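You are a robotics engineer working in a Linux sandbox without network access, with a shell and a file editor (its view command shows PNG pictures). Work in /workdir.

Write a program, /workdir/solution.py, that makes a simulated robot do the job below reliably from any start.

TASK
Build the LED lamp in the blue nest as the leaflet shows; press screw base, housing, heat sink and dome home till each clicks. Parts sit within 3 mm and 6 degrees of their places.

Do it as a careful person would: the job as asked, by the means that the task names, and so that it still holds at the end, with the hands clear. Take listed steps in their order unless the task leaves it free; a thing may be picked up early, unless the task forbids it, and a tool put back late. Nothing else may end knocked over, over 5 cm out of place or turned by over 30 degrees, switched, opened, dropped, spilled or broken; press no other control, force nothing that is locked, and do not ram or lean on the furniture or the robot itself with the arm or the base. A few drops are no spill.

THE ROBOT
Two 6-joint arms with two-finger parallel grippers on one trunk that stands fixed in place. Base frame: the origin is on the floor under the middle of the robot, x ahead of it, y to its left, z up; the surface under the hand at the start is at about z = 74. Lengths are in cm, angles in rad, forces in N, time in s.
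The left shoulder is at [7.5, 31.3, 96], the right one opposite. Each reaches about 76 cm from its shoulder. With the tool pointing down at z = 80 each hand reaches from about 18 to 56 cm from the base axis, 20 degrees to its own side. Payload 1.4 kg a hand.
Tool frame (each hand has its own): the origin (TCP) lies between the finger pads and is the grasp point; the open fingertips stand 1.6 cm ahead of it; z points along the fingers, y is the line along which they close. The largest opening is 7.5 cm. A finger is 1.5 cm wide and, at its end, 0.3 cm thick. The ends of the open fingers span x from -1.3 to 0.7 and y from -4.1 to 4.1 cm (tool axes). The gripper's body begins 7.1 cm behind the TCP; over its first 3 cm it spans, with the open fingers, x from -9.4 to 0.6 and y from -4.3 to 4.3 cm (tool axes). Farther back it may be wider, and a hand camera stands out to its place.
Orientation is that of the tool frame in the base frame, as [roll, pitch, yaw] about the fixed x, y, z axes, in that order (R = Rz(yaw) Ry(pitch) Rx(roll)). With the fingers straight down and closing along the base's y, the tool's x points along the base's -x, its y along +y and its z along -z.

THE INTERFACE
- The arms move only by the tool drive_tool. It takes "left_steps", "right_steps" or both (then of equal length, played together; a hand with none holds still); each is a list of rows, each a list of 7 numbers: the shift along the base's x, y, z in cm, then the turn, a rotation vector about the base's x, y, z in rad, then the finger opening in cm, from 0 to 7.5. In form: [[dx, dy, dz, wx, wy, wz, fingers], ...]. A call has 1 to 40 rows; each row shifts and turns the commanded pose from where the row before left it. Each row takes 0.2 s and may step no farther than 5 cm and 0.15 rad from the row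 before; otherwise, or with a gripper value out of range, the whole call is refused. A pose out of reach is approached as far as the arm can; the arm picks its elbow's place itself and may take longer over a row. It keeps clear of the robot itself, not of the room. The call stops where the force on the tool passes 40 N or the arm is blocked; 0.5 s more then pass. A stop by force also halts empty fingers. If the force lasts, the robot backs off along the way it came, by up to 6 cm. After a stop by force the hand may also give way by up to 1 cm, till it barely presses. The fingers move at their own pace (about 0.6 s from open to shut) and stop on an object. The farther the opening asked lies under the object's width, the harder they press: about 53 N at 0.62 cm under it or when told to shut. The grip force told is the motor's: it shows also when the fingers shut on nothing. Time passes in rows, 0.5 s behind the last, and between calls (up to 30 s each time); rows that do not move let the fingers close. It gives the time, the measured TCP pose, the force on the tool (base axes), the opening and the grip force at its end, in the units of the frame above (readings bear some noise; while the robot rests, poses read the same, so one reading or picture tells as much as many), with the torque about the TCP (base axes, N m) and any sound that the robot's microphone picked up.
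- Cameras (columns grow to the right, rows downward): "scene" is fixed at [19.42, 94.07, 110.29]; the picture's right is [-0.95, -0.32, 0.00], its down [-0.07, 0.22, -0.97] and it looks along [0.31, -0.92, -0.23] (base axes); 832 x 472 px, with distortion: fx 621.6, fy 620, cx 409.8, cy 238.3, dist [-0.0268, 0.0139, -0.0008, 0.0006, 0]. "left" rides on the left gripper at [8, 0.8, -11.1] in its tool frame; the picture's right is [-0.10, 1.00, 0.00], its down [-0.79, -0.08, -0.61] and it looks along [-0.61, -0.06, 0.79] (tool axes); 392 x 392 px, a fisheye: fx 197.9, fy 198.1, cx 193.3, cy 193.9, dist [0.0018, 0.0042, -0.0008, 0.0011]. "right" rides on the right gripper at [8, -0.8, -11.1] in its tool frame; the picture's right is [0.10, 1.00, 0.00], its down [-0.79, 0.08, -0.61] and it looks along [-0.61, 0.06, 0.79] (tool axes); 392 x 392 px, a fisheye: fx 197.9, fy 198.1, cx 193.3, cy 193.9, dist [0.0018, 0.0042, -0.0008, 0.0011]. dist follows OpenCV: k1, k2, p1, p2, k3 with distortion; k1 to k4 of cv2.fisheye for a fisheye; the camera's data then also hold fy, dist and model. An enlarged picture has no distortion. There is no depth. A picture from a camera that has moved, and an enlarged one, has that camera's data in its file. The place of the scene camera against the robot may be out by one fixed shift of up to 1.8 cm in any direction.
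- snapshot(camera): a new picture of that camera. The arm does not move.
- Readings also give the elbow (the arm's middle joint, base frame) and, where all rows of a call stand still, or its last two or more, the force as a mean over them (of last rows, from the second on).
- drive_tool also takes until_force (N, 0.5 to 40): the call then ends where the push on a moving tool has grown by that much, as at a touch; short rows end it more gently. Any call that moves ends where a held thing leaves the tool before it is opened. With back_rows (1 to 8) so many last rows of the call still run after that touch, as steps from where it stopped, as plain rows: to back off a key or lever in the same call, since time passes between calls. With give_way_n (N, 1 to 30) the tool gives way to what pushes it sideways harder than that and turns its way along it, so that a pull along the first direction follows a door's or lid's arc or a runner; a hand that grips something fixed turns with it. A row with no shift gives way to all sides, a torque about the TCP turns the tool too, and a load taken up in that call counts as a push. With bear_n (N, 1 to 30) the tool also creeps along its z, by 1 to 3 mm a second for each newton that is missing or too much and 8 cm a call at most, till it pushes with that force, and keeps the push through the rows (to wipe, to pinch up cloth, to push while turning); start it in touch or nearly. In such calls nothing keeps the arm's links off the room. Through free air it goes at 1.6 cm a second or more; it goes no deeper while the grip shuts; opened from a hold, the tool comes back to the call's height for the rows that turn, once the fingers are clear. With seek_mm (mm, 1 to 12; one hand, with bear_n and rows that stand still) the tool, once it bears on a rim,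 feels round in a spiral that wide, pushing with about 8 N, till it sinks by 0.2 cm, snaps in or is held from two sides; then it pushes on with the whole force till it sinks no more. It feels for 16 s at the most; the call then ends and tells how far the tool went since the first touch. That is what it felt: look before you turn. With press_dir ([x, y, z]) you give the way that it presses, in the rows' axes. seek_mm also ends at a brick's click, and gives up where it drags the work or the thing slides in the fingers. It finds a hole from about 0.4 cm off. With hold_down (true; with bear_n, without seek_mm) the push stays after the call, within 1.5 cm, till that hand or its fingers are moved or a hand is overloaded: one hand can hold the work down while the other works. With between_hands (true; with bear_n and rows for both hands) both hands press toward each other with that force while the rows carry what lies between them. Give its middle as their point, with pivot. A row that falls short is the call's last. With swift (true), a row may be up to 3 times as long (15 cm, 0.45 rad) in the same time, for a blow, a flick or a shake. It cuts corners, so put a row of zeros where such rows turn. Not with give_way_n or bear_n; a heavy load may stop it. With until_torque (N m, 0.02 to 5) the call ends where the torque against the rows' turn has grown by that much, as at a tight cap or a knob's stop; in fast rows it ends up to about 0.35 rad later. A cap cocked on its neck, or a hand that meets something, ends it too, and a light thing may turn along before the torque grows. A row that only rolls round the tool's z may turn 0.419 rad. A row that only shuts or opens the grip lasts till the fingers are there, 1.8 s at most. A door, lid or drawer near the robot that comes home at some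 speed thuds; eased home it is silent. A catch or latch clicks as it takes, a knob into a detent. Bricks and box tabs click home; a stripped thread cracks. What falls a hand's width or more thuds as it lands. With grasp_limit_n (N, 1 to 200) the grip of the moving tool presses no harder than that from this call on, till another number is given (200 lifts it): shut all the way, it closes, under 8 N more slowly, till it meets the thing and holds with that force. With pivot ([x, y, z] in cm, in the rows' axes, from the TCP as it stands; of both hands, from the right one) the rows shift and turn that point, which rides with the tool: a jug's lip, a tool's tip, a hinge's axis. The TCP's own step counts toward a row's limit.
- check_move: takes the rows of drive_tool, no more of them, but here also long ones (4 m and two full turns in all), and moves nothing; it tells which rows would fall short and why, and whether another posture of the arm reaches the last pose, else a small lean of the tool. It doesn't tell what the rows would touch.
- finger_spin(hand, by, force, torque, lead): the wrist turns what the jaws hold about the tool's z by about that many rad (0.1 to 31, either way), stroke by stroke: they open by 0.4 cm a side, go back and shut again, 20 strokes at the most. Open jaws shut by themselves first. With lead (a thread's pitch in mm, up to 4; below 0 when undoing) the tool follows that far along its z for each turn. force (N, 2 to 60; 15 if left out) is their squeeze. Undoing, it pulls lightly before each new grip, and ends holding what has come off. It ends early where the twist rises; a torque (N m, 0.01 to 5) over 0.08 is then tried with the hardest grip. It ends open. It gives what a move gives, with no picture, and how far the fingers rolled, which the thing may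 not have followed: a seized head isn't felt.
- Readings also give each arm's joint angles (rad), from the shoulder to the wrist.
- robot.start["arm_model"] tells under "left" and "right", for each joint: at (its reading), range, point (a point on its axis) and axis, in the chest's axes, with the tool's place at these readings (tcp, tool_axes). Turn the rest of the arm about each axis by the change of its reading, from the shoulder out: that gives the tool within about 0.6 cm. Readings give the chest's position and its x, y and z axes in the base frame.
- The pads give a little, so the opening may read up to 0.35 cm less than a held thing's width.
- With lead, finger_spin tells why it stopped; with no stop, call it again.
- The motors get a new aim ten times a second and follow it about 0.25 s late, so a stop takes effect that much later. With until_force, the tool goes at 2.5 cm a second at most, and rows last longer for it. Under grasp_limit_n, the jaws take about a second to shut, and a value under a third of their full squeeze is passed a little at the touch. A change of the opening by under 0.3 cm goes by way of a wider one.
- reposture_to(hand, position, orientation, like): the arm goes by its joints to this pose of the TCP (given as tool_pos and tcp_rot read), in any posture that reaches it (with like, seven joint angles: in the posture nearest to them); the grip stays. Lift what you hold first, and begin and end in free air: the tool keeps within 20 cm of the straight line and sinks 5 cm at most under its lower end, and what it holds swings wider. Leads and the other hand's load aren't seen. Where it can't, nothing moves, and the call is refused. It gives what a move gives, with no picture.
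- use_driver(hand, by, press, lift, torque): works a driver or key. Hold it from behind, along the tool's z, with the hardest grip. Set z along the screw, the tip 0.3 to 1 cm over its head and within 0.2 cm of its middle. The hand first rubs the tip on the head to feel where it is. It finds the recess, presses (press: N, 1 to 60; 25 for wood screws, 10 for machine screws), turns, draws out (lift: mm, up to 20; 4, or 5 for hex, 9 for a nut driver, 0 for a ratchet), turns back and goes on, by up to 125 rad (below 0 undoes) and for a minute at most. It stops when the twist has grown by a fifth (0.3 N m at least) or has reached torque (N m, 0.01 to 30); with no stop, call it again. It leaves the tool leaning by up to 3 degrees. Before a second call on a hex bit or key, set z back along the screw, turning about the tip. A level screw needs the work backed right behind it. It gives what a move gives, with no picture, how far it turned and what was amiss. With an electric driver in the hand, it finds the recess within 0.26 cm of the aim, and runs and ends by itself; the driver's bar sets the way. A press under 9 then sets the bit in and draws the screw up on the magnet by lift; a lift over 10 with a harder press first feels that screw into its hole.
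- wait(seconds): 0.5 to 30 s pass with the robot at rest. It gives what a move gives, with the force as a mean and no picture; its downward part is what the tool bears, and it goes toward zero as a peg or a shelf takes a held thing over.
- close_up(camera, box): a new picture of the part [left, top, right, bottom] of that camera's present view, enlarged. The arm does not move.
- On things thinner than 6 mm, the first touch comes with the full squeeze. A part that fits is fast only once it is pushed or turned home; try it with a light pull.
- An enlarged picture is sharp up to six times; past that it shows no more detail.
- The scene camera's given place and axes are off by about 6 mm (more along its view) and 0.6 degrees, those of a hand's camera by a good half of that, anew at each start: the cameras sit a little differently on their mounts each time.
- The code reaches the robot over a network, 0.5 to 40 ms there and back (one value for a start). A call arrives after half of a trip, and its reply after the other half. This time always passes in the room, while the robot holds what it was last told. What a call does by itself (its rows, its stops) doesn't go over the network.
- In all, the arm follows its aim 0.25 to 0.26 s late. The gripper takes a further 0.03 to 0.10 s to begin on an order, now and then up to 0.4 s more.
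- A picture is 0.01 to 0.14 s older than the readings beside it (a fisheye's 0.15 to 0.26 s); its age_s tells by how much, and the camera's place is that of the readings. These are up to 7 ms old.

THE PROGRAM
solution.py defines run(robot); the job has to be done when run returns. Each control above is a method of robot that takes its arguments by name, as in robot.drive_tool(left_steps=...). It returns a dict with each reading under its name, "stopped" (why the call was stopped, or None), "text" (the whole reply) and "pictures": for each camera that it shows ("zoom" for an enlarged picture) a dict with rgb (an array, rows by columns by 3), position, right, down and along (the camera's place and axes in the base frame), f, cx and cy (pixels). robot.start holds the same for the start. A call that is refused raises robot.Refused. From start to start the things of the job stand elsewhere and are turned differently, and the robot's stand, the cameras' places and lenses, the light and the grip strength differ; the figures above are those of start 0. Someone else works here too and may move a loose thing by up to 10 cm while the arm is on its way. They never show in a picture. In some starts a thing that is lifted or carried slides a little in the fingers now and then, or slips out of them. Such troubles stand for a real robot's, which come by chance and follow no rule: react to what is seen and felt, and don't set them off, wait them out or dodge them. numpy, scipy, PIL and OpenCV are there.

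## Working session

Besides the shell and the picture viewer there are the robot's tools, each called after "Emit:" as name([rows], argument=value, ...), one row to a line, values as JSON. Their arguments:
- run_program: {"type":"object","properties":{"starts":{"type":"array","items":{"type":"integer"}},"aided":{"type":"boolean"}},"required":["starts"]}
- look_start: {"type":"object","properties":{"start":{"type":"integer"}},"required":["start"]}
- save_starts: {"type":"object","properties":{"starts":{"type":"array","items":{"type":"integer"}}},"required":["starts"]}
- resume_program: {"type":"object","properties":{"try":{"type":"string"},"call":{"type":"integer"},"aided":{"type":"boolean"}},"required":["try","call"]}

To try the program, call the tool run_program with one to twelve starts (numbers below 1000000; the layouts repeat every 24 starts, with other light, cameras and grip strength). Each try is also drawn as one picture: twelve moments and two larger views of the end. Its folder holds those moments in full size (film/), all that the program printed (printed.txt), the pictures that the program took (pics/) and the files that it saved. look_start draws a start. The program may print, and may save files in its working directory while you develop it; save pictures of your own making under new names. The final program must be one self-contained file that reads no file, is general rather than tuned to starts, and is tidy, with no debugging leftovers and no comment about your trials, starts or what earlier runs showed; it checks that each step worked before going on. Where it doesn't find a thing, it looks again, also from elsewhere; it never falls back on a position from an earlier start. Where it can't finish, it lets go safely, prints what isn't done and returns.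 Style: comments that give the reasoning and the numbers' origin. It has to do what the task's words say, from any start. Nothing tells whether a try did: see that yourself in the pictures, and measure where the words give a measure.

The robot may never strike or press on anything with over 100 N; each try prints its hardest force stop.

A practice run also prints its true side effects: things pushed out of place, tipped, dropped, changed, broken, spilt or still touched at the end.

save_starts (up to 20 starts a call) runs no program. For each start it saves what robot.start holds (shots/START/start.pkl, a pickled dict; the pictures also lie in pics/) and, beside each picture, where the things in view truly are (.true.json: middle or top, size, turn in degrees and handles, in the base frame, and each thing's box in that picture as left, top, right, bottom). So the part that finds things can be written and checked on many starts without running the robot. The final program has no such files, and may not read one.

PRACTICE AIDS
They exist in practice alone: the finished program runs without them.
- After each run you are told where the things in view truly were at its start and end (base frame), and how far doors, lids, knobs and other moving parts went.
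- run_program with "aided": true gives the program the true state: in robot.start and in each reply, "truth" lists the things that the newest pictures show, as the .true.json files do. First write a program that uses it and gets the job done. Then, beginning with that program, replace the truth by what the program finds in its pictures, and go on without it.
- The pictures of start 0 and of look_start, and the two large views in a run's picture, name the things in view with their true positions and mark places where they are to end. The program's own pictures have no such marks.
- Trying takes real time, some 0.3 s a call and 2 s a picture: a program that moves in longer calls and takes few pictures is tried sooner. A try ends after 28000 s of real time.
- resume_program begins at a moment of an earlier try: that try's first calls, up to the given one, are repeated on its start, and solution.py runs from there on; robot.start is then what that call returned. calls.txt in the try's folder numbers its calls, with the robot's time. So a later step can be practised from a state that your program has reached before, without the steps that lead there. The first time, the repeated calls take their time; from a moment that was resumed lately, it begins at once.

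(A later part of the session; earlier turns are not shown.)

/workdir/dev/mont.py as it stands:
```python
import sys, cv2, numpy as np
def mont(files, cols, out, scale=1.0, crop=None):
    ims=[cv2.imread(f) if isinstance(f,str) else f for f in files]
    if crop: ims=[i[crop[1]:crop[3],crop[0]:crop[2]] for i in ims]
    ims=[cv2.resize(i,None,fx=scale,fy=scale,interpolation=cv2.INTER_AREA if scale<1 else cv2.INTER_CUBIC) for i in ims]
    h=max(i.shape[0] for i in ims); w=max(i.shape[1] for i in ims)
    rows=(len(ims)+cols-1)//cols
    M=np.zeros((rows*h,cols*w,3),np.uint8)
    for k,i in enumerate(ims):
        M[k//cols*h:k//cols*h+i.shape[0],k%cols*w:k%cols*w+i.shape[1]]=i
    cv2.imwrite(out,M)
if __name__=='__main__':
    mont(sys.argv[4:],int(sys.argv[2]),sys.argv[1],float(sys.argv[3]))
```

View /tmp/m.png

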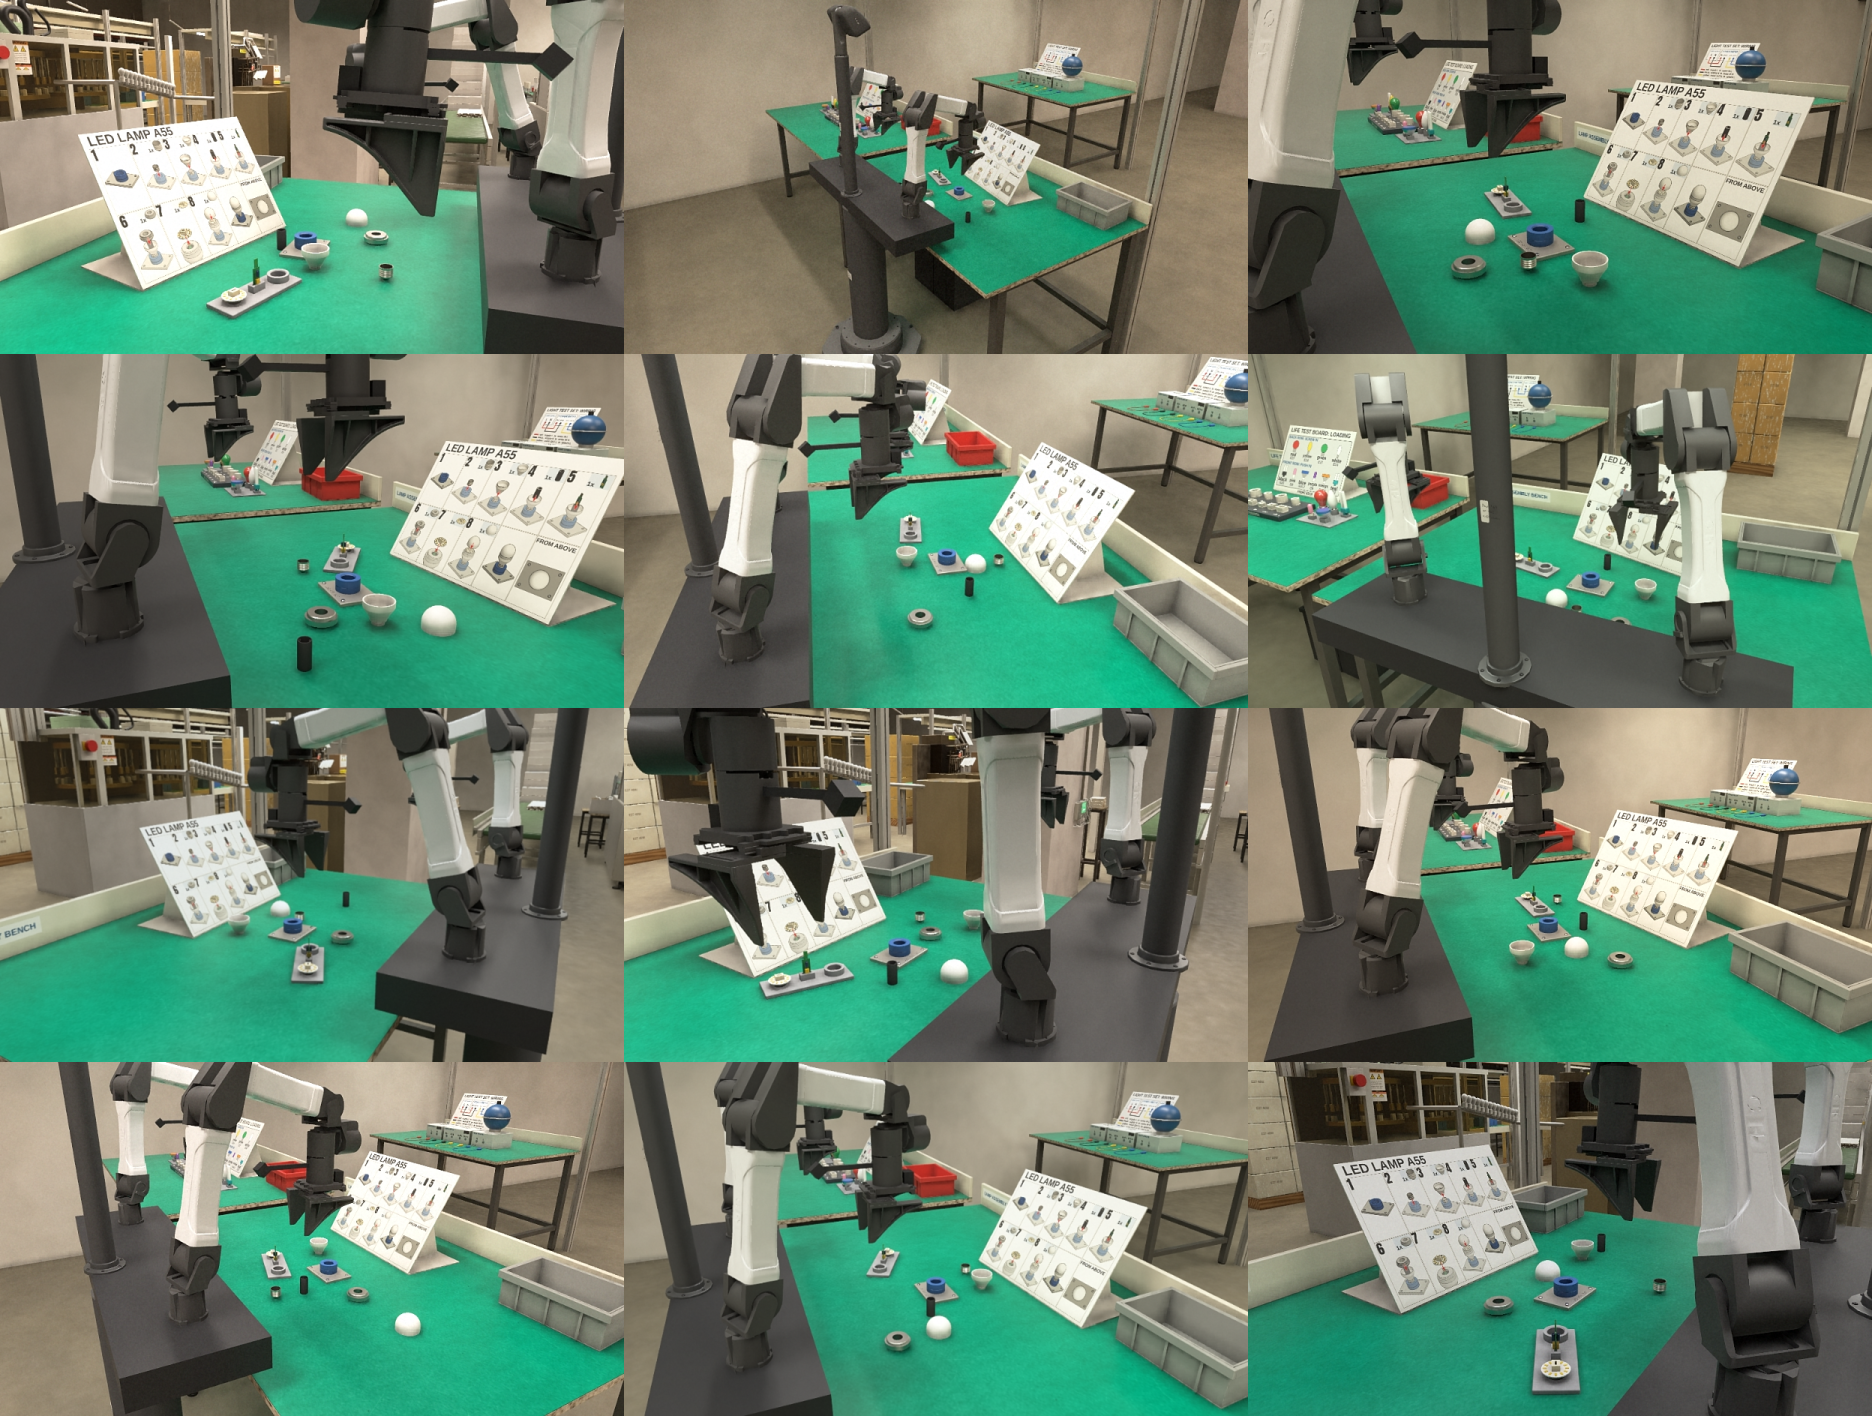

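```bash
cd /workdir; cat > dev/kin.py <<'EOF'
import numpy as np
from scipy.spatial.transform import Rotation as Rot
def rv(v): return Rot.from_rotvec(v).as_matrix()
def lg(R): return Rot.from_matrix(R).as_rotvec()
def Rz(a): return rv([0,0,a])
def Ry(a): return rv([0,a,0])
DOWN=np.diag([-1.,1,-1])
def tool_R(yaw,tilt): return Rz(yaw)@Ry(-tilt)@DOWN
class Kin:
    def __init__(s,start,side):
        m=start['arm_model'][side]
        s.idx=[i for i in range(7) if np.linalg.norm(m['axis'][i])>.5]
        C=np.array(start['chest axes']).T; c=np.array(start['chest position'])
        s.at=np.array(m['at'])[s.idx]; s.rng=np.array(m['range'])[s.idx]
        s.pt=np.array(m['point'])[s.idx]@C.T+c; ax=np.array(m['axis'])[s.idx]@C.T
        s.ax=ax/np.linalg.norm(ax,axis=1)[:,None]
        s.tcp=C@np.array(m['tcp'])+c; s.R=Rot.from_matrix(C@np.array(m['tool_axes']).T).as_matrix()
    def fk(s,q,jac=False):
        R=np.eye(3); t=np.zeros(3); A=[];P=[]
        for i in range(6):
            A.append(R@s.ax[i]); P.append(R@s.pt[i]+t)
            Ri=rv(s.ax[i]*(q[i]-s.at[i]))
            t=t+R@(s.pt[i]-Ri@s.pt[i]); R=R@Ri
        p=R@s.tcp+t
        if not jac: return p,R@s.R
        A=np.array(A);P=np.array(P)
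        return p,R@s.R,np.vstack([np.cross(A,p-P).T,A.T]),P
    def ik(s,p,R,q=None,n=60):
        q=s.at.copy() if q is None else np.array(q,float)
        for _ in range(n):
            pp,RR,J,_=s.fk(q,True)
            e=np.r_[p-pp,20*lg(R@RR.T)]; J[3:]*=20
            if np.linalg.norm(e)<1e-3: break
            d=np.linalg.solve(J.T@J+.5*np.eye(6),J.T@e)
            q=np.clip(q+d*min(1,.4/np.abs(d).max()),s.rng[:,0],s.rng[:,1])
        return q,np.linalg.norm(e)
EOF
cd dev; python3 - <<'EOF'
from kin import *
import pickle
np.set_printoptions(precision=2,suppress=True,linewidth=160)
s=pickle.load(open('../shots/0/start.pkl','rb'))
K=Kin(s,'right')
for i in (1,3,4,6):
    s2=pickle.load(open(f'../shots/{i}/start.pkl','rb'))
    q=np.array(s2['right_joint angles'])[K.idx]
    print(K.fk(q)[0], s2['right_tool_pos'])
# max reach as function of height, tilt, yaw rel
for z in (76,80,85,90,95):
  for tilt in (0,15,30,45):
    out=[]
    for yaw in (0,30,60,90):
        q=None;rs=[]
        for r in range(20,80):
            q2,e=K.ik(np.array([6+r,-30,z]),tool_R(np.radians(yaw),np.radians(tilt)),q)
            if e<.05: rs.append(r);q=q2
        out.append((min(rs),max(rs)) if rs else None)
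    print(z,tilt,out)
EOF
```

```text
[ 31.35 -23.5   96.73] [31.37, -23.46, 96.73]
[ 32.77 -22.11 100.96] [32.75, -22.1, 100.98]
[26.9  -5.38 99.69] [26.91, -5.38, 99.71]
[ 28.13 -43.37  98.7 ] [28.11, -43.35, 98.69]
76 0 [(20, 49), (20, 49), (20, 51), (20, 53)]
76 15 [(20, 55), (20, 55), (20, 54), (20, 53)]
76 30 [(20, 61), (20, 60), (20, 57), (20, 52)]
76 45 [(25, 67), (22, 65), (20, 60), (23, 51)]
80 0 [(20, 48), (20, 49), (20, 50), (20, 52)]
80 15 [(20, 54), (20, 54), (20, 53), (20, 52)]
80 30 [(20, 61), (20, 60), (20, 57), (20, 52)]
80 45 [(24, 67), (20, 65), (20, 59), (23, 51)]
85 0 [(20, 47), (20, 48), (20, 49), (20, 51)]
85 15 [(20, 53), (20, 53), (20, 52), (20, 51)]
85 30 [(20, 60), (20, 59), (20, 56), (20, 51)]
85 45 [(20, 66), (20, 64), (20, 58), (23, 49)]
90 0 [(20, 45), (20, 45), (20, 47), (20, 49)]
90 15 [(20, 52), (20, 52), (20, 51), (20, 49)]
90 30 [(20, 59), (20, 57), (20, 54), (20, 48)]
90 45 [(20, 65), (20, 63), (20, 57), (23, 46)]
95 0 [(20, 41), (20, 42), (20, 43), (20, 45)]
95 15 [(20, 50), (20, 49), (20, 48), (20, 45)]
95 30 [(20, 56), (20, 55), (20, 52), (20, 44)]
95 45 [(20, 63), (20, 61), (20, 55), (23, 40)]
```

```bash
cd /workdir; cat > dev/lib0.py <<'EOF'
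import numpy as np, time, cv2, pickle
from kin import *
np.set_printoptions(precision=2,suppress=True,linewidth=200)
def rpy(a): return Rot.from_euler('xyz',a).as_matrix()
class Arm:
    def __init__(s,robot,side,K=None):
        s.r=robot; s.side=side; s.last=robot.start
        s.K=K or Kin(robot.start,side)
        s.p,s.R=s.pose(); s.g=s.last[side+'_opening']
    def pose(s): return np.array(s.last[s.side+'_tool_pos']),rpy(s.last[s.side+'_tcp_rot'])
    def q(s): return np.array(s.last[s.side+'_joint angles'])[s.K.idx]
    def F(s): return np.array(s.last[s.side+'_contact_force'])
    def go(s,p=None,R=None,g=None,step=3,hold=0,**kw):
        p=s.p if p is None else np.array(p,float); R=s.R if R is None else R; g=s.g if g is None else g
        d=p-s.p; w=lg(R@s.R.T)
        n=int(max(1,np.ceil(np.linalg.norm(d)/step),np.ceil(np.linalg.norm(w)/.12)))
        rows=[[*map(float,d/n),*map(float,w/n),float(g)]]*n+[[0,0,0,0,0,0,float(g)]]*hold
        s.last=s.r.drive_tool(**{s.side+'_steps':rows},**kw)
        s.p,s.R,s.g=p,R,g
        if s.last['stopped']: print('STOP',s.last['stopped'])
        return s.last
    def err(s):
        p,R=s.pose(); return p-s.p,np.degrees(lg(R@s.R.T))
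def proj(pic,P):
    X=(np.atleast_2d(P)-pic['position'])@np.array([pic['right'],pic['down'],pic['along']]).T
    if pic.get('model')=='fisheye':
        r=np.hypot(X[:,0],X[:,1]); th=np.arctan2(r,X[:,2]); k=pic['dist']
        td=th*(1+k[0]*th**2+k[1]*th**4+k[2]*th**6+k[3]*th**8)
        xy=X[:,:2]*(td/np.maximum(r,1e-9))[:,None]
    else: xy=X[:,:2]/X[:,2:]
    return xy*[pic['f'],pic.get('fy',pic['f'])]+[pic['cx'],pic['cy']]
def zoom(robot,side,pic,P,half=33):
    u,v=proj(pic,P)[0]
    b=[int(max(0,u-half)),int(max(0,v-half)),int(min(pic['rgb'].shape[1],u+half)),int(min(pic['rgb'].shape[0],v+half))]
    return robot.close_up(camera=side,box=b)
def info(pic): return {k:(v if k!='rgb' else v.shape) for k,v in pic.items()}
EOF
cat > solution.py <<'EOF'
import sys, os; sys.path.insert(0,'/workdir/dev')
from lib0 import *
def run(robot):
    print(os.getcwd(), dir(robot))
    T={t['name']:t for t in robot.start['truth']}
    A=Arm(robot,'right')
    for n in ('driver sleeve','heat sink','lamp housing'):
        c=np.array(T[n]['centre'])
        for off,z in ((8,84),(2,83)):
            az=np.arctan2(c[1]+30,c[0]-6)
            t=time.time()
            r=A.go([c[0]+off*np.cos(az),c[1]+off*np.sin(az),z],tool_R(az,0))
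            print(n,time.time()-t,A.err(),list(r['pictures']), list(r))
            print(r['text'])
            t=time.time()
            pic=robot.snapshot(camera='right')['pictures']['right']
            print(time.time()-t,info(pic)); t=time.time()
            r=zoom(robot,'right',pic,c+[0,0,1],33 if 'sleeve' in n else 42)
            print(time.time()-t,r['text'],info(r['pictures']['zoom']), list(r))
EOF
```

```text
(no output)
```

Emit:
run_program(starts=[3], aided=true)

```text
start 3: the program ran to its end; ended at 9 s after 18 calls; force stops 0; side effects: none; picture: runs/003_start3/film.png
truly, at the start (base frame, cm): driver sleeve middle [29.4, -26.7, 76.2], turned 151.0 degrees; driver board middle [53.2, 12.6, 77.7], turned -123.0 degrees; diode board middle [56.0, 17.0, 76.3], turned -123.0 degrees; screw base middle [42.0, 8.7, 75.3], turned 168.0 degrees; lamp housing middle [45.4, -18.2, 76.1], turned 97.0 degrees; heat sink middle [36.6, -14.7, 75.0], turned 82.0 degrees; diffuser dome middle [53.7, -23.1, 75.9], turned 177.0 degrees; parts holder middle [53.2, 12.6, 75.0], turned -123.0 degrees
truly, at the end (base frame, cm): driver sleeve middle [29.4, -26.7, 76.2], turned 151.0 degrees; driver board middle [53.2, 12.6, 77.7], turned -123.0 degrees; diode board middle [56.0, 17.0, 76.3], turned -123.0 degrees; screw base middle [42.0, 8.7, 75.3], turned 168.0 degrees; lamp housing middle [45.4, -18.2, 76.1], turned 97.0 degrees; heat sink middle [36.6, -14.7, 75.0], turned 82.0 degrees; diffuser dome middle [53.7, -23.1, 75.9], turned 177.0 degrees; parts holder middle [53.2, 12.6, 75.0], turned -123.0 degrees; leaflet middle [77.6, -6.9, 87.3], turned -83.0 degrees
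 'fy': 198.1, 'dist': array([ 0.,  0., -0.,  0.]), 'model': 'fisheye', 'age_s': 0.238, 'rgb': (392, 392, 3)}
0.41745901107788086 2.98 times; it has an f, cx and cy of its own {'position': array([ 44.2 , -18.74,  95.41]), 'right': array([-0.39,  0.92,  0.  ]), 'down': array([0.72, 0.31, 0.62]), 'along': array([ 0.57,  0.24, -0.78]), 'f': 590.7, 'cx': 197.2, 'cy': 633.2, 'age_s': 0.235, 'rgb': (392, 392, 3)} ['stopped', 'text', '2.98 times; it has an f, cx and cy of its own', 'truth', 'pictures']
lamp housing 0.6246106624603271 (array([-1.44,  0.19, -0.13]), array([0.04, 0.19, 1.01])) [] ['stopped', 'text', 't', 'left_tool_pos', 'left_tcp_rot', 'left_contact_force', 'left_ft_torque', 'left_opening', 'left_finger_force', 'left_joint angles', 'left_elbow', 'right_tool_pos', 'right_tcp_rot', 'right_contact_force', 'right_ft_torque', 'right_opening', 'right_finger_force', 'right_joint angles', 'right_elbow', "right joints allow a turn about the tool's z of", 'chest position', 'chest axes', 'truth', 'pictures']
t: 8.8
left_tool_pos: [29.27, 41.19, 96.47]
left_tcp_rot: [3.121, -0.007, -3.14]
left_contact_force: [-0.5, -0.2, 0.7]
left_ft_torque: [0.03, 0.02, 0.02]
left_opening: 7.49
left_finger_force: 0.0
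left_joint angles: [-0.372, 0.101, 0.0, 1.782, 1.258, 1.592, -0.37]
left_elbow: [10.31, 31.72, 122.31]
right_tool_pos: [45.88, -17.44, 82.87]
right_tcp_rot: [3.14, -0.003, -2.833]
right_contact_force: [7.1, 1.3, 0.0]
right_ft_torque: [-0.03, 0.07, -0.03]
right_opening: 7.49
right_finger_force: 0.1
right_joint angles: [0.305, 0.855, 0.0, 1.215, 1.075, 1.569, -0.003]
right_elbow: [26.9, -23.39, 113.32]
right joints allow a turn about the tool's z of: [2.094, -2.094]
chest position: [0.02, -0.01, 96.01]
chest axes: [[1.0, 0.0, 0.0], [0.0, 1.0, 0.0], [0.0, 0.0, 1.0]]
0.7040858268737793 {'position': array([ 38.53, -20.54,  93.97]), 'right': array([-0.39,  0.92,  0.  ]), 'down': array([0.73, 0.31, 0.61]), 'along': array([ 0.56,  0.24, -0.79]), 'f': 197.9, 'cx': 193.3, 'cy': 193.9, 'fy': 198.1, 'dist': array([ 0.,  0., -0.,  0.]), 'model': 'fisheye', 'age_s': 0.254, 'rgb': (392, 392, 3)}
0.46129608154296875 4.20 times; it has an f, cx and cy of its own {'position': array([ 38.53, -20.54,  93.97]), 'right': array([-0.39,  0.92,  0.  ]), 'down': array([0.73, 0.31, 0.61]), 'along': array([ 0.56,  0.24, -0.79]), 'f': 831.6, 'cx': 230.6, 'cy': 425.0, 'age_s': 0.23, 'rgb': (392, 392, 3)} ['stopped', 'text', '4.20 times; it has an f, cx and cy of its own', 'truth', 'pictures']
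```

```bash
cd /workdir; grep -E "^(/|driver|heat|lamp|right_contact)|times" runs/003_start3/printed.txt | cut -c1-330; ls runs/003_start3/pics; python3 dev/mont.py /tmp/m.png 4 1 $(ls runs/003_start3/pics/*.png | grep -v 000_)
```

```text
/workdir/runs/003_start3 ['Refused', '__class__', '__delattr__', '__dict__', '__dir__', '__doc__', '__eq__', '__firstlineno__', '__format__', '__ge__', '__getattr__', '__getattribute__', '__getstate__', '__gt__', '__hash__', '__init__', '__init_subclass__', '__le__', '__lt__', '__module__', '__ne__', '__new__', '__reduce__', '__
driver sleeve 0.6812427043914795 (array([0.06, 0.22, 0.13]), array([-0.09, -0.01, -0.14])) [] ['stopped', 'text', 't', 'left_tool_pos', 'left_tcp_rot', 'left_contact_force', 'left_ft_torque', 'left_opening', 'left_finger_force', 'left_joint angles', 'left_elbow', 'right_tool_pos', 'right_tcp_rot', 'right_contact_force', 'right_f
right_contact_force: [-2.1, 1.5, 1.5]
0.43685007095336914 3.49 times; it has an f, cx and cy of its own {'position': array([ 29.55, -27.16,  95.22]), 'right': array([-0.23,  0.97, -0.  ]), 'down': array([0.77, 0.18, 0.61]), 'along': array([ 0.59,  0.14, -0.79]), 'f': 690.7, 'cx': 168.5, 'cy': 768.0, 'age_s': 0.254, 'rgb': (392, 392, 3)} ['stopped', 'text', '3.49 tim
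driver sleeve 0.6420092582702637 (array([-0.1 ,  0.07, -0.11]), array([-0.03,  0.4 , -0.14])) [] ['stopped', 'text', 't', 'left_tool_pos', 'left_tcp_rot', 'left_contact_force', 'left_ft_torque', 'left_opening', 'left_finger_force', 'left_joint angles', 'left_elbow', 'right_tool_pos', 'right_tcp_rot', 'right_contact_force', 'righ
right_contact_force: [4.8, 1.5, -1.0]
0.4624602794647217 5.25 times; it has an f, cx and cy of its own {'position': array([ 23.54, -28.08,  94.03]), 'right': array([-0.23,  0.97,  0.  ]), 'down': array([0.77, 0.18, 0.61]), 'along': array([ 0.59,  0.14, -0.8 ]), 'f': 1039.1, 'cx': 203.3, 'cy': 544.7, 'age_s': 0.227, 'rgb': (392, 392, 3)} ['stopped', 'text', '5.25 tim
heat sink 0.7820451259613037 (array([ 0.07, -0.1 ,  0.03]), array([ 0.26, -0.32, -0.17])) [] ['stopped', 'text', 't', 'left_tool_pos', 'left_tcp_rot', 'left_contact_force', 'left_ft_torque', 'left_opening', 'left_finger_force', 'left_joint angles', 'left_elbow', 'right_tool_pos', 'right_tcp_rot', 'right_contact_force', 'right_ft
right_contact_force: [-6.9, -3.5, -0.7]
0.43237853050231934 2.65 times; it has an f, cx and cy of its own {'position': array([ 36.99, -15.45,  95.06]), 'right': array([-0.53,  0.85,  0.  ]), 'down': array([0.67, 0.41, 0.62]), 'along': array([ 0.52,  0.33, -0.79]), 'f': 524.1, 'cx': 162.2, 'cy': 647.4, 'age_s': 0.247, 'rgb': (392, 392, 3)} ['stopped', 'text', '2.65 tim
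heat sink 0.47454094886779785 (array([ 0.03,  0.05, -0.04]), array([0.  , 0.45, 0.05])) [] ['stopped', 'text', 't', 'left_tool_pos', 'left_tcp_rot', 'left_contact_force', 'left_ft_torque', 'left_opening', 'left_finger_force', 'left_joint angles', 'left_elbow', 'right_tool_pos', 'right_tcp_rot', 'right_contact_force', 'right_ft_t
right_contact_force: [6.5, 2.9, 0.0]
0.46265220642089844 3.99 times; it has an f, cx and cy of its own {'position': array([ 31.68, -17.95,  94.12]), 'right': array([-0.53,  0.85,  0.  ]), 'down': array([0.68, 0.42, 0.61]), 'along': array([ 0.51,  0.32, -0.8 ]), 'f': 788.9, 'cx': 192.5, 'cy': 491.4, 'age_s': 0.229, 'rgb': (392, 392, 3)} ['stopped', 'text', '3.99 tim
lamp housing 0.6815545558929443 (array([-1.35,  0.3 ,  0.42]), array([ 0.29, -0.63,  0.95])) [] ['stopped', 'text', 't', 'left_tool_pos', 'left_tcp_rot', 'left_contact_force', 'left_ft_torque', 'left_opening', 'left_finger_force', 'left_joint angles', 'left_elbow', 'right_tool_pos', 'right_tcp_rot', 'right_contact_force', 'right
right_contact_force: [-3.9, -1.1, 0.3]
0.41745901107788086 2.98 times; it has an f, cx and cy of its own {'position': array([ 44.2 , -18.74,  95.41]), 'right': array([-0.39,  0.92,  0.  ]), 'down': array([0.72, 0.31, 0.62]), 'along': array([ 0.57,  0.24, -0.78]), 'f': 590.7, 'cx': 197.2, 'cy': 633.2, 'age_s': 0.235, 'rgb': (392, 392, 3)} ['stopped', 'text', '2.98 tim
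lamp housing 0.6246106624603271 (array([-1.44,  0.19, -0.13]), array([0.04, 0.19, 1.01])) [] ['stopped', 'text', 't', 'left_tool_pos', 'left_tcp_rot', 'left_contact_force', 'left_ft_torque', 'left_opening', 'left_finger_force', 'left_joint angles', 'left_elbow', 'right_tool_pos', 'right_tcp_rot', 'right_contact_force', 'right_ft
right_contact_force: [7.1, 1.3, 0.0]
0.46129608154296875 4.20 times; it has an f, cx and cy of its own {'position': array([ 38.53, -20.54,  93.97]), 'right': array([-0.39,  0.92,  0.  ]), 'down': array([0.73, 0.31, 0.61]), 'along': array([ 0.56,  0.24, -0.79]), 'f': 831.6, 'cx': 230.6, 'cy': 425.0, 'age_s': 0.23, 'rgb': (392, 392, 3)} ['stopped', 'text', '4.20 time
000_left.json
000_left.png
000_right.json
000_right.png
000_scene.json
000_scene.png
002_right.json
002_right.png
003_zoom.json
003_zoom.png
005_right.json
005_right.png
006_zoom.json
006_zoom.png
008_right.json
008_right.png
009_zoom.json
009_zoom.png
012_right.json
012_right.png
013_zoom.json
013_zoom.png
015_right.json
015_right.png
016_zoom.json
016_zoom.png
018_right.json
018_right.png
019_zoom.json
019_zoom.png
```

View /tmp/m.png

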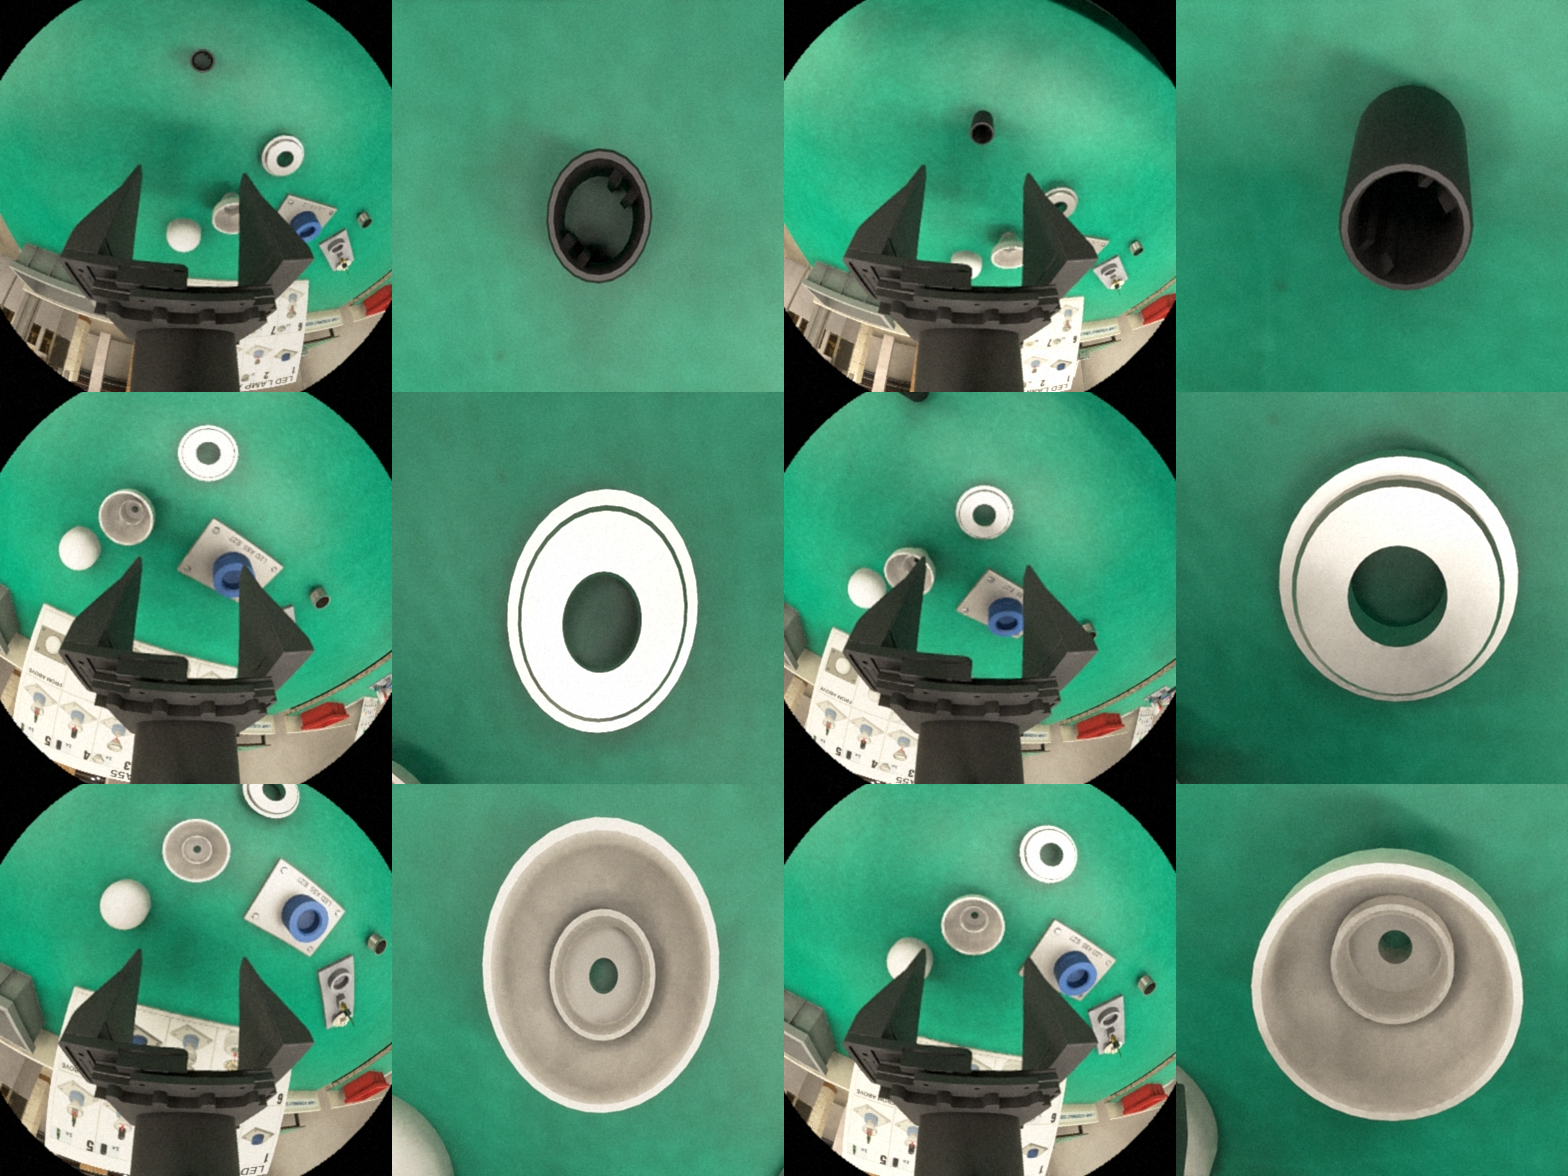

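```bash
cd /workdir; cat > solution.py <<'EOF'
import sys, os; sys.path.insert(0,'/workdir/dev')
from lib0 import *
def run(robot):
    T={t['name']:t for t in robot.start['truth']}
    A=Arm(robot,'right')
    sc=robot.start['pictures']['scene']
    for n in T:
        if n in('leaflet','parts holder'): continue
        u,v=proj(sc,np.array(T[n]['centre']))[0]
        robot.close_up(camera='scene',box=[int(u-69),int(v-39),int(u+69),int(v+39)])
    c=np.array([45.5,-5,77]); az=np.arctan2(c[1]+30,c[0]-6)
    u,v=proj(sc,c-[0,0,1.5])[0]
    robot.close_up(camera='scene',box=[int(u-69),int(v-39),int(u+69),int(v+39)])
    A.go([c[0],c[1],92],tool_R(az,.5))
    A.go([c[0],c[1],84],tool_R(az,.5))
    print(A.err(),A.F())
    pic=robot.snapshot(camera='right')['pictures']['right']
    log=[]
    p0=A.p.copy()
    er=np.array([np.cos(az),np.sin(az),0]); et=np.array([-np.sin(az),np.cos(az),0]); B=np.array([er,et,[0,0,1]])
    for ax in range(3):
        for d in [.1,.2,.3,.4,.5,.6,.5,.4,.3,.2,.1,0,-.1,-.2,-.3,-.2,-.1,0]:
            r=A.go(p0+d*B[ax])
            z=zoom(robot,'right',pic,c-[0,0,2],70)['pictures']['zoom']
            print(ax,d,B@(A.pose()[0]-p0),B@A.err()[1],B@A.F(),np.array(r['right_joint angles'])*1000,r['t'])
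            log.append((ax,d,r,z))
    pickle.dump(log,open('log.pkl','wb'))
EOF
```

```text
(no output)
```

Emit:
run_program(starts=[3], aided=true)

```text
start 3: the program ran to its end; ended at 44 s after 119 calls; force stops 0; side effects: none; picture: runs/004_start3/film.png
truly, at the start (base frame, cm): driver sleeve middle [29.4, -26.7, 76.2], turned 151.0 degrees; driver board middle [53.2, 12.6, 77.7], turned -123.0 degrees; diode board middle [56.0, 17.0, 76.3], turned -123.0 degrees; screw base middle [42.0, 8.7, 75.3], turned 168.0 degrees; lamp housing middle [45.4, -18.2, 76.1], turned 97.0 degrees; heat sink middle [36.6, -14.7, 75.0], turned 82.0 degrees; diffuser dome middle [53.7, -23.1, 75.9], turned 177.0 degrees; parts holder middle [53.2, 12.6, 75.0], turned -123.0 degrees
truly, at the end (base frame, cm): driver sleeve middle [29.4, -26.7, 76.2], turned 151.0 degrees; driver board middle [53.2, 12.6, 77.7], turned -123.0 degrees; diode board middle [56.0, 17.0, 76.3], turned -123.0 degrees; screw base middle [42.0, 8.7, 75.3], turned 168.0 degrees; lamp housing middle [45.4, -18.2, 76.1], turned 97.0 degrees; heat sink middle [36.6, -14.7, 75.0], turned 82.0 degrees; diffuser dome middle [53.7, -23.1, 75.9], turned 177.0 degrees; parts holder middle [53.2, 12.6, 75.0], turned -123.0 degrees; leaflet middle [77.6, -6.9, 87.3], turned -83.0 degrees
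  578.    0. 1684.  384. 1569.    0.] 27.5
1 -0.3 [-0.06 -0.2  -0.09] [ 0.08  0.23 -0.05] [-2.36  0.19 -1.1 ] [ 559.  578.    0. 1684.  384. 1567.   -3.] 28.2
1 -0.2 [-0.06 -0.15 -0.08] [0.08 0.23 0.  ] [-0.91  0.81 -1.1 ] [ 560.  578.    0. 1684.  384. 1569.   -2.] 29.0
1 -0.1 [-0.07 -0.12 -0.11] [0.08 0.23 0.  ] [-0.12  0.55  0.2 ] [ 560.  578.    0. 1684.  384. 1569.   -2.] 29.7
1 0 [-0.07 -0.06 -0.12] [0.08 0.23 0.  ] [-4.78  0.3  -0.3 ] [ 562.  578.    0. 1684.  384. 1569.   -2.] 30.5
2 0.1 [-0.07 -0.02 -0.09] [0.08 0.23 0.12] [-1.5   0.24 -0.4 ] [ 564.  578.    0. 1684.  384. 1569.   -2.] 31.2
2 0.2 [-0.08 -0.14 -0.07] [0.08 0.29 0.  ] [-0.36  0.93 -1.2 ] [ 560.  578.    0. 1684.  386. 1567.   -2.] 32.0
2 0.3 [-0.13 -0.07 -0.03] [0.08 0.4  0.  ] [-0.97  0.14 -0.6 ] [ 562.  576.    0. 1681.  391. 1569.   -2.] 32.7
2 0.4 [-0.13 -0.05 -0.03] [0.08 0.46 0.12] [ 0.36  0.01 -0.5 ] [ 562.  578.    0. 1681.  391. 1569.   -2.] 33.5
2 0.5 [-0.14 -0.01  0.11] [0.08 0.46 0.12] [ 1.27  0.14 -1.5 ] [ 564.  574.    0. 1677.  398. 1569.   -2.] 34.2
2 0.6 [-0.13 -0.    0.12] [0.08 0.57 0.12] [-0.7   0.21 -1.  ] [ 564.  576.    0. 1676.  400. 1569.   -2.] 35.0
2 0.5 [-0.12 -0.03  0.14] [0.08 0.57 0.12] [ 0.88  0.27 -0.3 ] [ 564.  574.    0. 1677.  400. 1569.   -2.] 35.7
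2 0.4 [-0.13 -0.05  0.12] [0.08 0.57 0.12] [ 1.47 -0.1  -0.6 ] [ 562.  574.    0. 1677.  400. 1569.   -2.] 36.4
2 0.3 [-0.12 -0.06  0.12] [0.08 0.46 0.12] [1.56 0.79 0.2 ] [ 562.  576.    0. 1677.  398. 1569.   -2.] 37.2
2 0.2 [-0.1  -0.03  0.12] [0.08 0.46 0.12] [0.72 0.02 0.  ] [ 564.  576.    0. 1677.  398. 1569.   -2.] 37.9
2 0.1 [-0.06 -0.06  0.11] [0.08 0.34 0.12] [ 1.53 -0.02  0.8 ] [ 562.  576.    0. 1679.  394. 1569.   -2.] 38.7
2 0 [-0.07 -0.07  0.1 ] [0.08 0.34 0.12] [ 0.26 -0.52  0.1 ] [ 562.  576.    0. 1679.  394. 1569.   -2.] 39.4
2 -0.1 [-0.01 -0.07  0.1 ] [0.08 0.29 0.  ] [ 0.66 -1.01  0.8 ] [ 562.  576.    0. 1679.  391. 1569.   -2.] 40.2
2 -0.2 [0.01 0.   0.08] [0.08 0.17 0.12] [ 0.41 -0.85  1.2 ] [ 564.  576.    0. 1681.  387. 1569.   -2.] 40.9
2 -0.3 [0.05 0.04 0.07] [ 0.03 -0.06  0.09] [ 4.3  -1.06 -0.8 ] [ 565.  576.    0. 1682.  384. 1571.    0.] 41.7
2 -0.2 [0.02 0.06 0.06] [0.03 0.06 0.09] [-0.56 -1.07 -2.4 ] [ 565.  574.    0. 1682.  384. 1571.    0.] 42.4
2 -0.1 [ 0.01 -0.03  0.02] [0.08 0.06 0.12] [-1.63 -0.15 -0.3 ] [ 564.  576.    0. 1682.  384. 1569.   -2.] 43.2
2 0 [ 0.02 -0.02  0.06] [0.08 0.06 0.12] [-0.9  -0.85 -0.8 ] [ 564.  576.    0. 1682.  384. 1569.   -2.] 43.9
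```

```bash
cd /workdir; cat runs/004_start3/printed.txt | head -30; python3 - <<'EOF'
import sys; sys.path.insert(0,'dev')
from mont import mont
import glob
f=sorted(glob.glob('runs/004_start3/pics/*zoom.png'))
mont(f[:7],4,'/tmp/m.png',1,crop=(180,0,652,474))
mont([f[7],f[8]],2,'/tmp/m2.png',1.3)
EOF
```

```text
(array([ 0.03, -0.08,  0.43]), array([ 0.16, -0.1 , -0.17])) [2.3 0.  1.1]
0 0.1 [-0.02 -0.21  0.3 ] [ 0.08 -0.06 -0.28] [-6.54  0.7   0.6 ] [ 559.  571.    0. 1681.  391. 1569.    0.] 4.3
0 0.2 [ 0.07 -0.13  0.24] [ 0.08 -0.06 -0.17] [-1.79 -0.4   0.  ] [ 560.  574.    0. 1677.  391. 1569.    0.] 5.0
0 0.3 [ 0.25 -0.11  0.26] [ 0.08 -0.11 -0.22] [-4.79 -0.28 -0.3 ] [ 562.  578.    0. 1669.  393. 1569.    0.] 5.7
0 0.4 [ 0.4  -0.05  0.29] [ 0.08 -0.23 -0.11] [-3.16 -0.13  0.1 ] [ 562.  581.    0. 1663.  391. 1569.    2.] 6.5
0 0.5 [ 0.44 -0.08  0.27] [ 0.08 -0.23 -0.11] [-2.02 -0.38  0.1 ] [ 562.  583.    0. 1662.  391. 1569.    0.] 7.2
0 0.6 [ 0.48 -0.12  0.31] [ 0.08 -0.23 -0.17] [-5.18 -0.15 -1.1 ] [ 560.  585.    0. 1658.  394. 1569.    0.] 8.0
0 0.5 [ 0.5  -0.14  0.3 ] [ 0.08 -0.23 -0.17] [ 1.71 -0.85  0.9 ] [ 560.  585.    0. 1658.  394. 1569.    0.] 8.7
0 0.4 [ 0.5  -0.15  0.31] [ 0.08 -0.23 -0.17] [ 4.92 -0.27  0.  ] [ 560.  585.    0. 1658.  394. 1569.    0.] 9.5
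0 0.3 [ 0.33 -0.08  0.13] [ 0.08  0.06 -0.11] [ 2.22 -0.22  0.2 ] [ 562.  585.    0. 1663.  394. 1569.    0.] 10.2
0 0.2 [ 0.09 -0.06 -0.11] [ 0.08  0.34 -0.11] [2.66 0.09 1.5 ] [ 562.  585.    0. 1674.  391. 1569.    0.] 11.0
0 0.1 [ 0.09 -0.07 -0.13] [ 0.08  0.34 -0.17] [ 1.39 -0.05 -1.1 ] [ 562.  585.    0. 1672.  391. 1569.    0.] 11.7
0 0 [-0.06 -0.1  -0.26] [ 0.08  0.52 -0.17] [ 2.3   0.08 -0.9 ] [ 562.  585.    0. 1679.  387. 1569.    0.] 12.5
0 -0.1 [-0.24 -0.14 -0.36] [ 0.08  0.63 -0.17] [-3.85 -0.29 -0.3 ] [ 560.  581.    0. 1688.  386. 1569.    0.] 13.3
0 -0.2 [-0.26 -0.14 -0.35] [ 0.08  0.63 -0.17] [ 2.98 -0.35 -0.1 ] [ 560.  579.    0. 1689.  384. 1569.    0.] 14.1
0 -0.3 [-0.31 -0.11 -0.31] [ 0.08  0.63 -0.17] [ 1.99 -0.79 -0.9 ] [ 562.  578.    0. 1693.  382. 1569.    0.] 14.8
0 -0.2 [-0.31 -0.09 -0.33] [ 0.08  0.69 -0.05] [-0.57 -0.35  0.1 ] [ 562.  578.    0. 1693.  382. 1569.    0.] 15.6
0 -0.1 [-0.29 -0.07 -0.28] [ 0.08  0.69 -0.05] [-1.58 -0.07 -3.1 ] [ 562.  578.    0. 1691.  384. 1569.    0.] 16.3
0 0 [-0.17 -0.08 -0.23] [ 0.08  0.46 -0.05] [-0.68  0.43 -0.4 ] [ 562.  578.    0. 1688.  384. 1569.    0.] 17.0
1 0.1 [-0.18  0.02 -0.21] [0.08 0.46 0.  ] [-0.83 -0.19 -0.7 ] [ 564.  578.    0. 1688.  384. 1569.    0.] 17.8
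1 0.2 [-0.17  0.05 -0.2 ] [0.08 0.46 0.  ] [ 0.44 -0.04 -0.8 ] [ 565.  578.    0. 1688.  384. 1569.    0.] 18.5
1 0.3 [-0.19  0.25 -0.21] [0.08 0.46 0.12] [-0.67  0.07 -0.1 ] [ 569.  578.    0. 1688.  384. 1569.    3.] 19.3
1 0.4 [-0.18  0.31 -0.23] [0.18 0.46 0.17] [-0.63 -0.43 -0.2 ] [ 571.  578.    0. 1688.  382. 1569.    3.] 20.0
1 0.5 [-0.18  0.45 -0.22] [0.18 0.46 0.29] [-0.97 -0.22 -0.3 ] [ 572.  578.    0. 1688.  382. 1571.    5.] 20.8
1 0.6 [-0.07  0.52 -0.11] [0.18 0.23 0.29] [-1.88 -0.35 -1.  ] [ 574.  578.    0. 1684.  384. 1571.    7.] 21.5
1 0.5 [-0.07  0.52 -0.1 ] [0.28 0.23 0.34] [-1.36 -0.09  0.  ] [ 574.  578.    0. 1684.  384. 1569.    7.] 22.3
1 0.4 [-0.08  0.44 -0.12] [0.28 0.23 0.23] [ 0.97  0.22 -0.9 ] [ 572.  578.    0. 1684.  384. 1569.    5.] 23.0
1 0.3 [-0.06  0.33 -0.1 ] [0.28 0.17 0.11] [ 3.22 -0.15 -0.6 ] [ 571.  576.    0. 1686.  382. 1569.    5.] 23.8
1 0.2 [-0.07  0.3  -0.12] [0.28 0.23 0.11] [ 1.97 -0.06  0.6 ] [ 569.  578.    0. 1684.  382. 1569.    5.] 24.5
1 0.1 [-0.09  0.23 -0.12] [0.18 0.23 0.06] [ 1.14 -0.25 -0.2 ] [ 569.  578.    0. 1684.  382. 1569.    5.] 25.3
```

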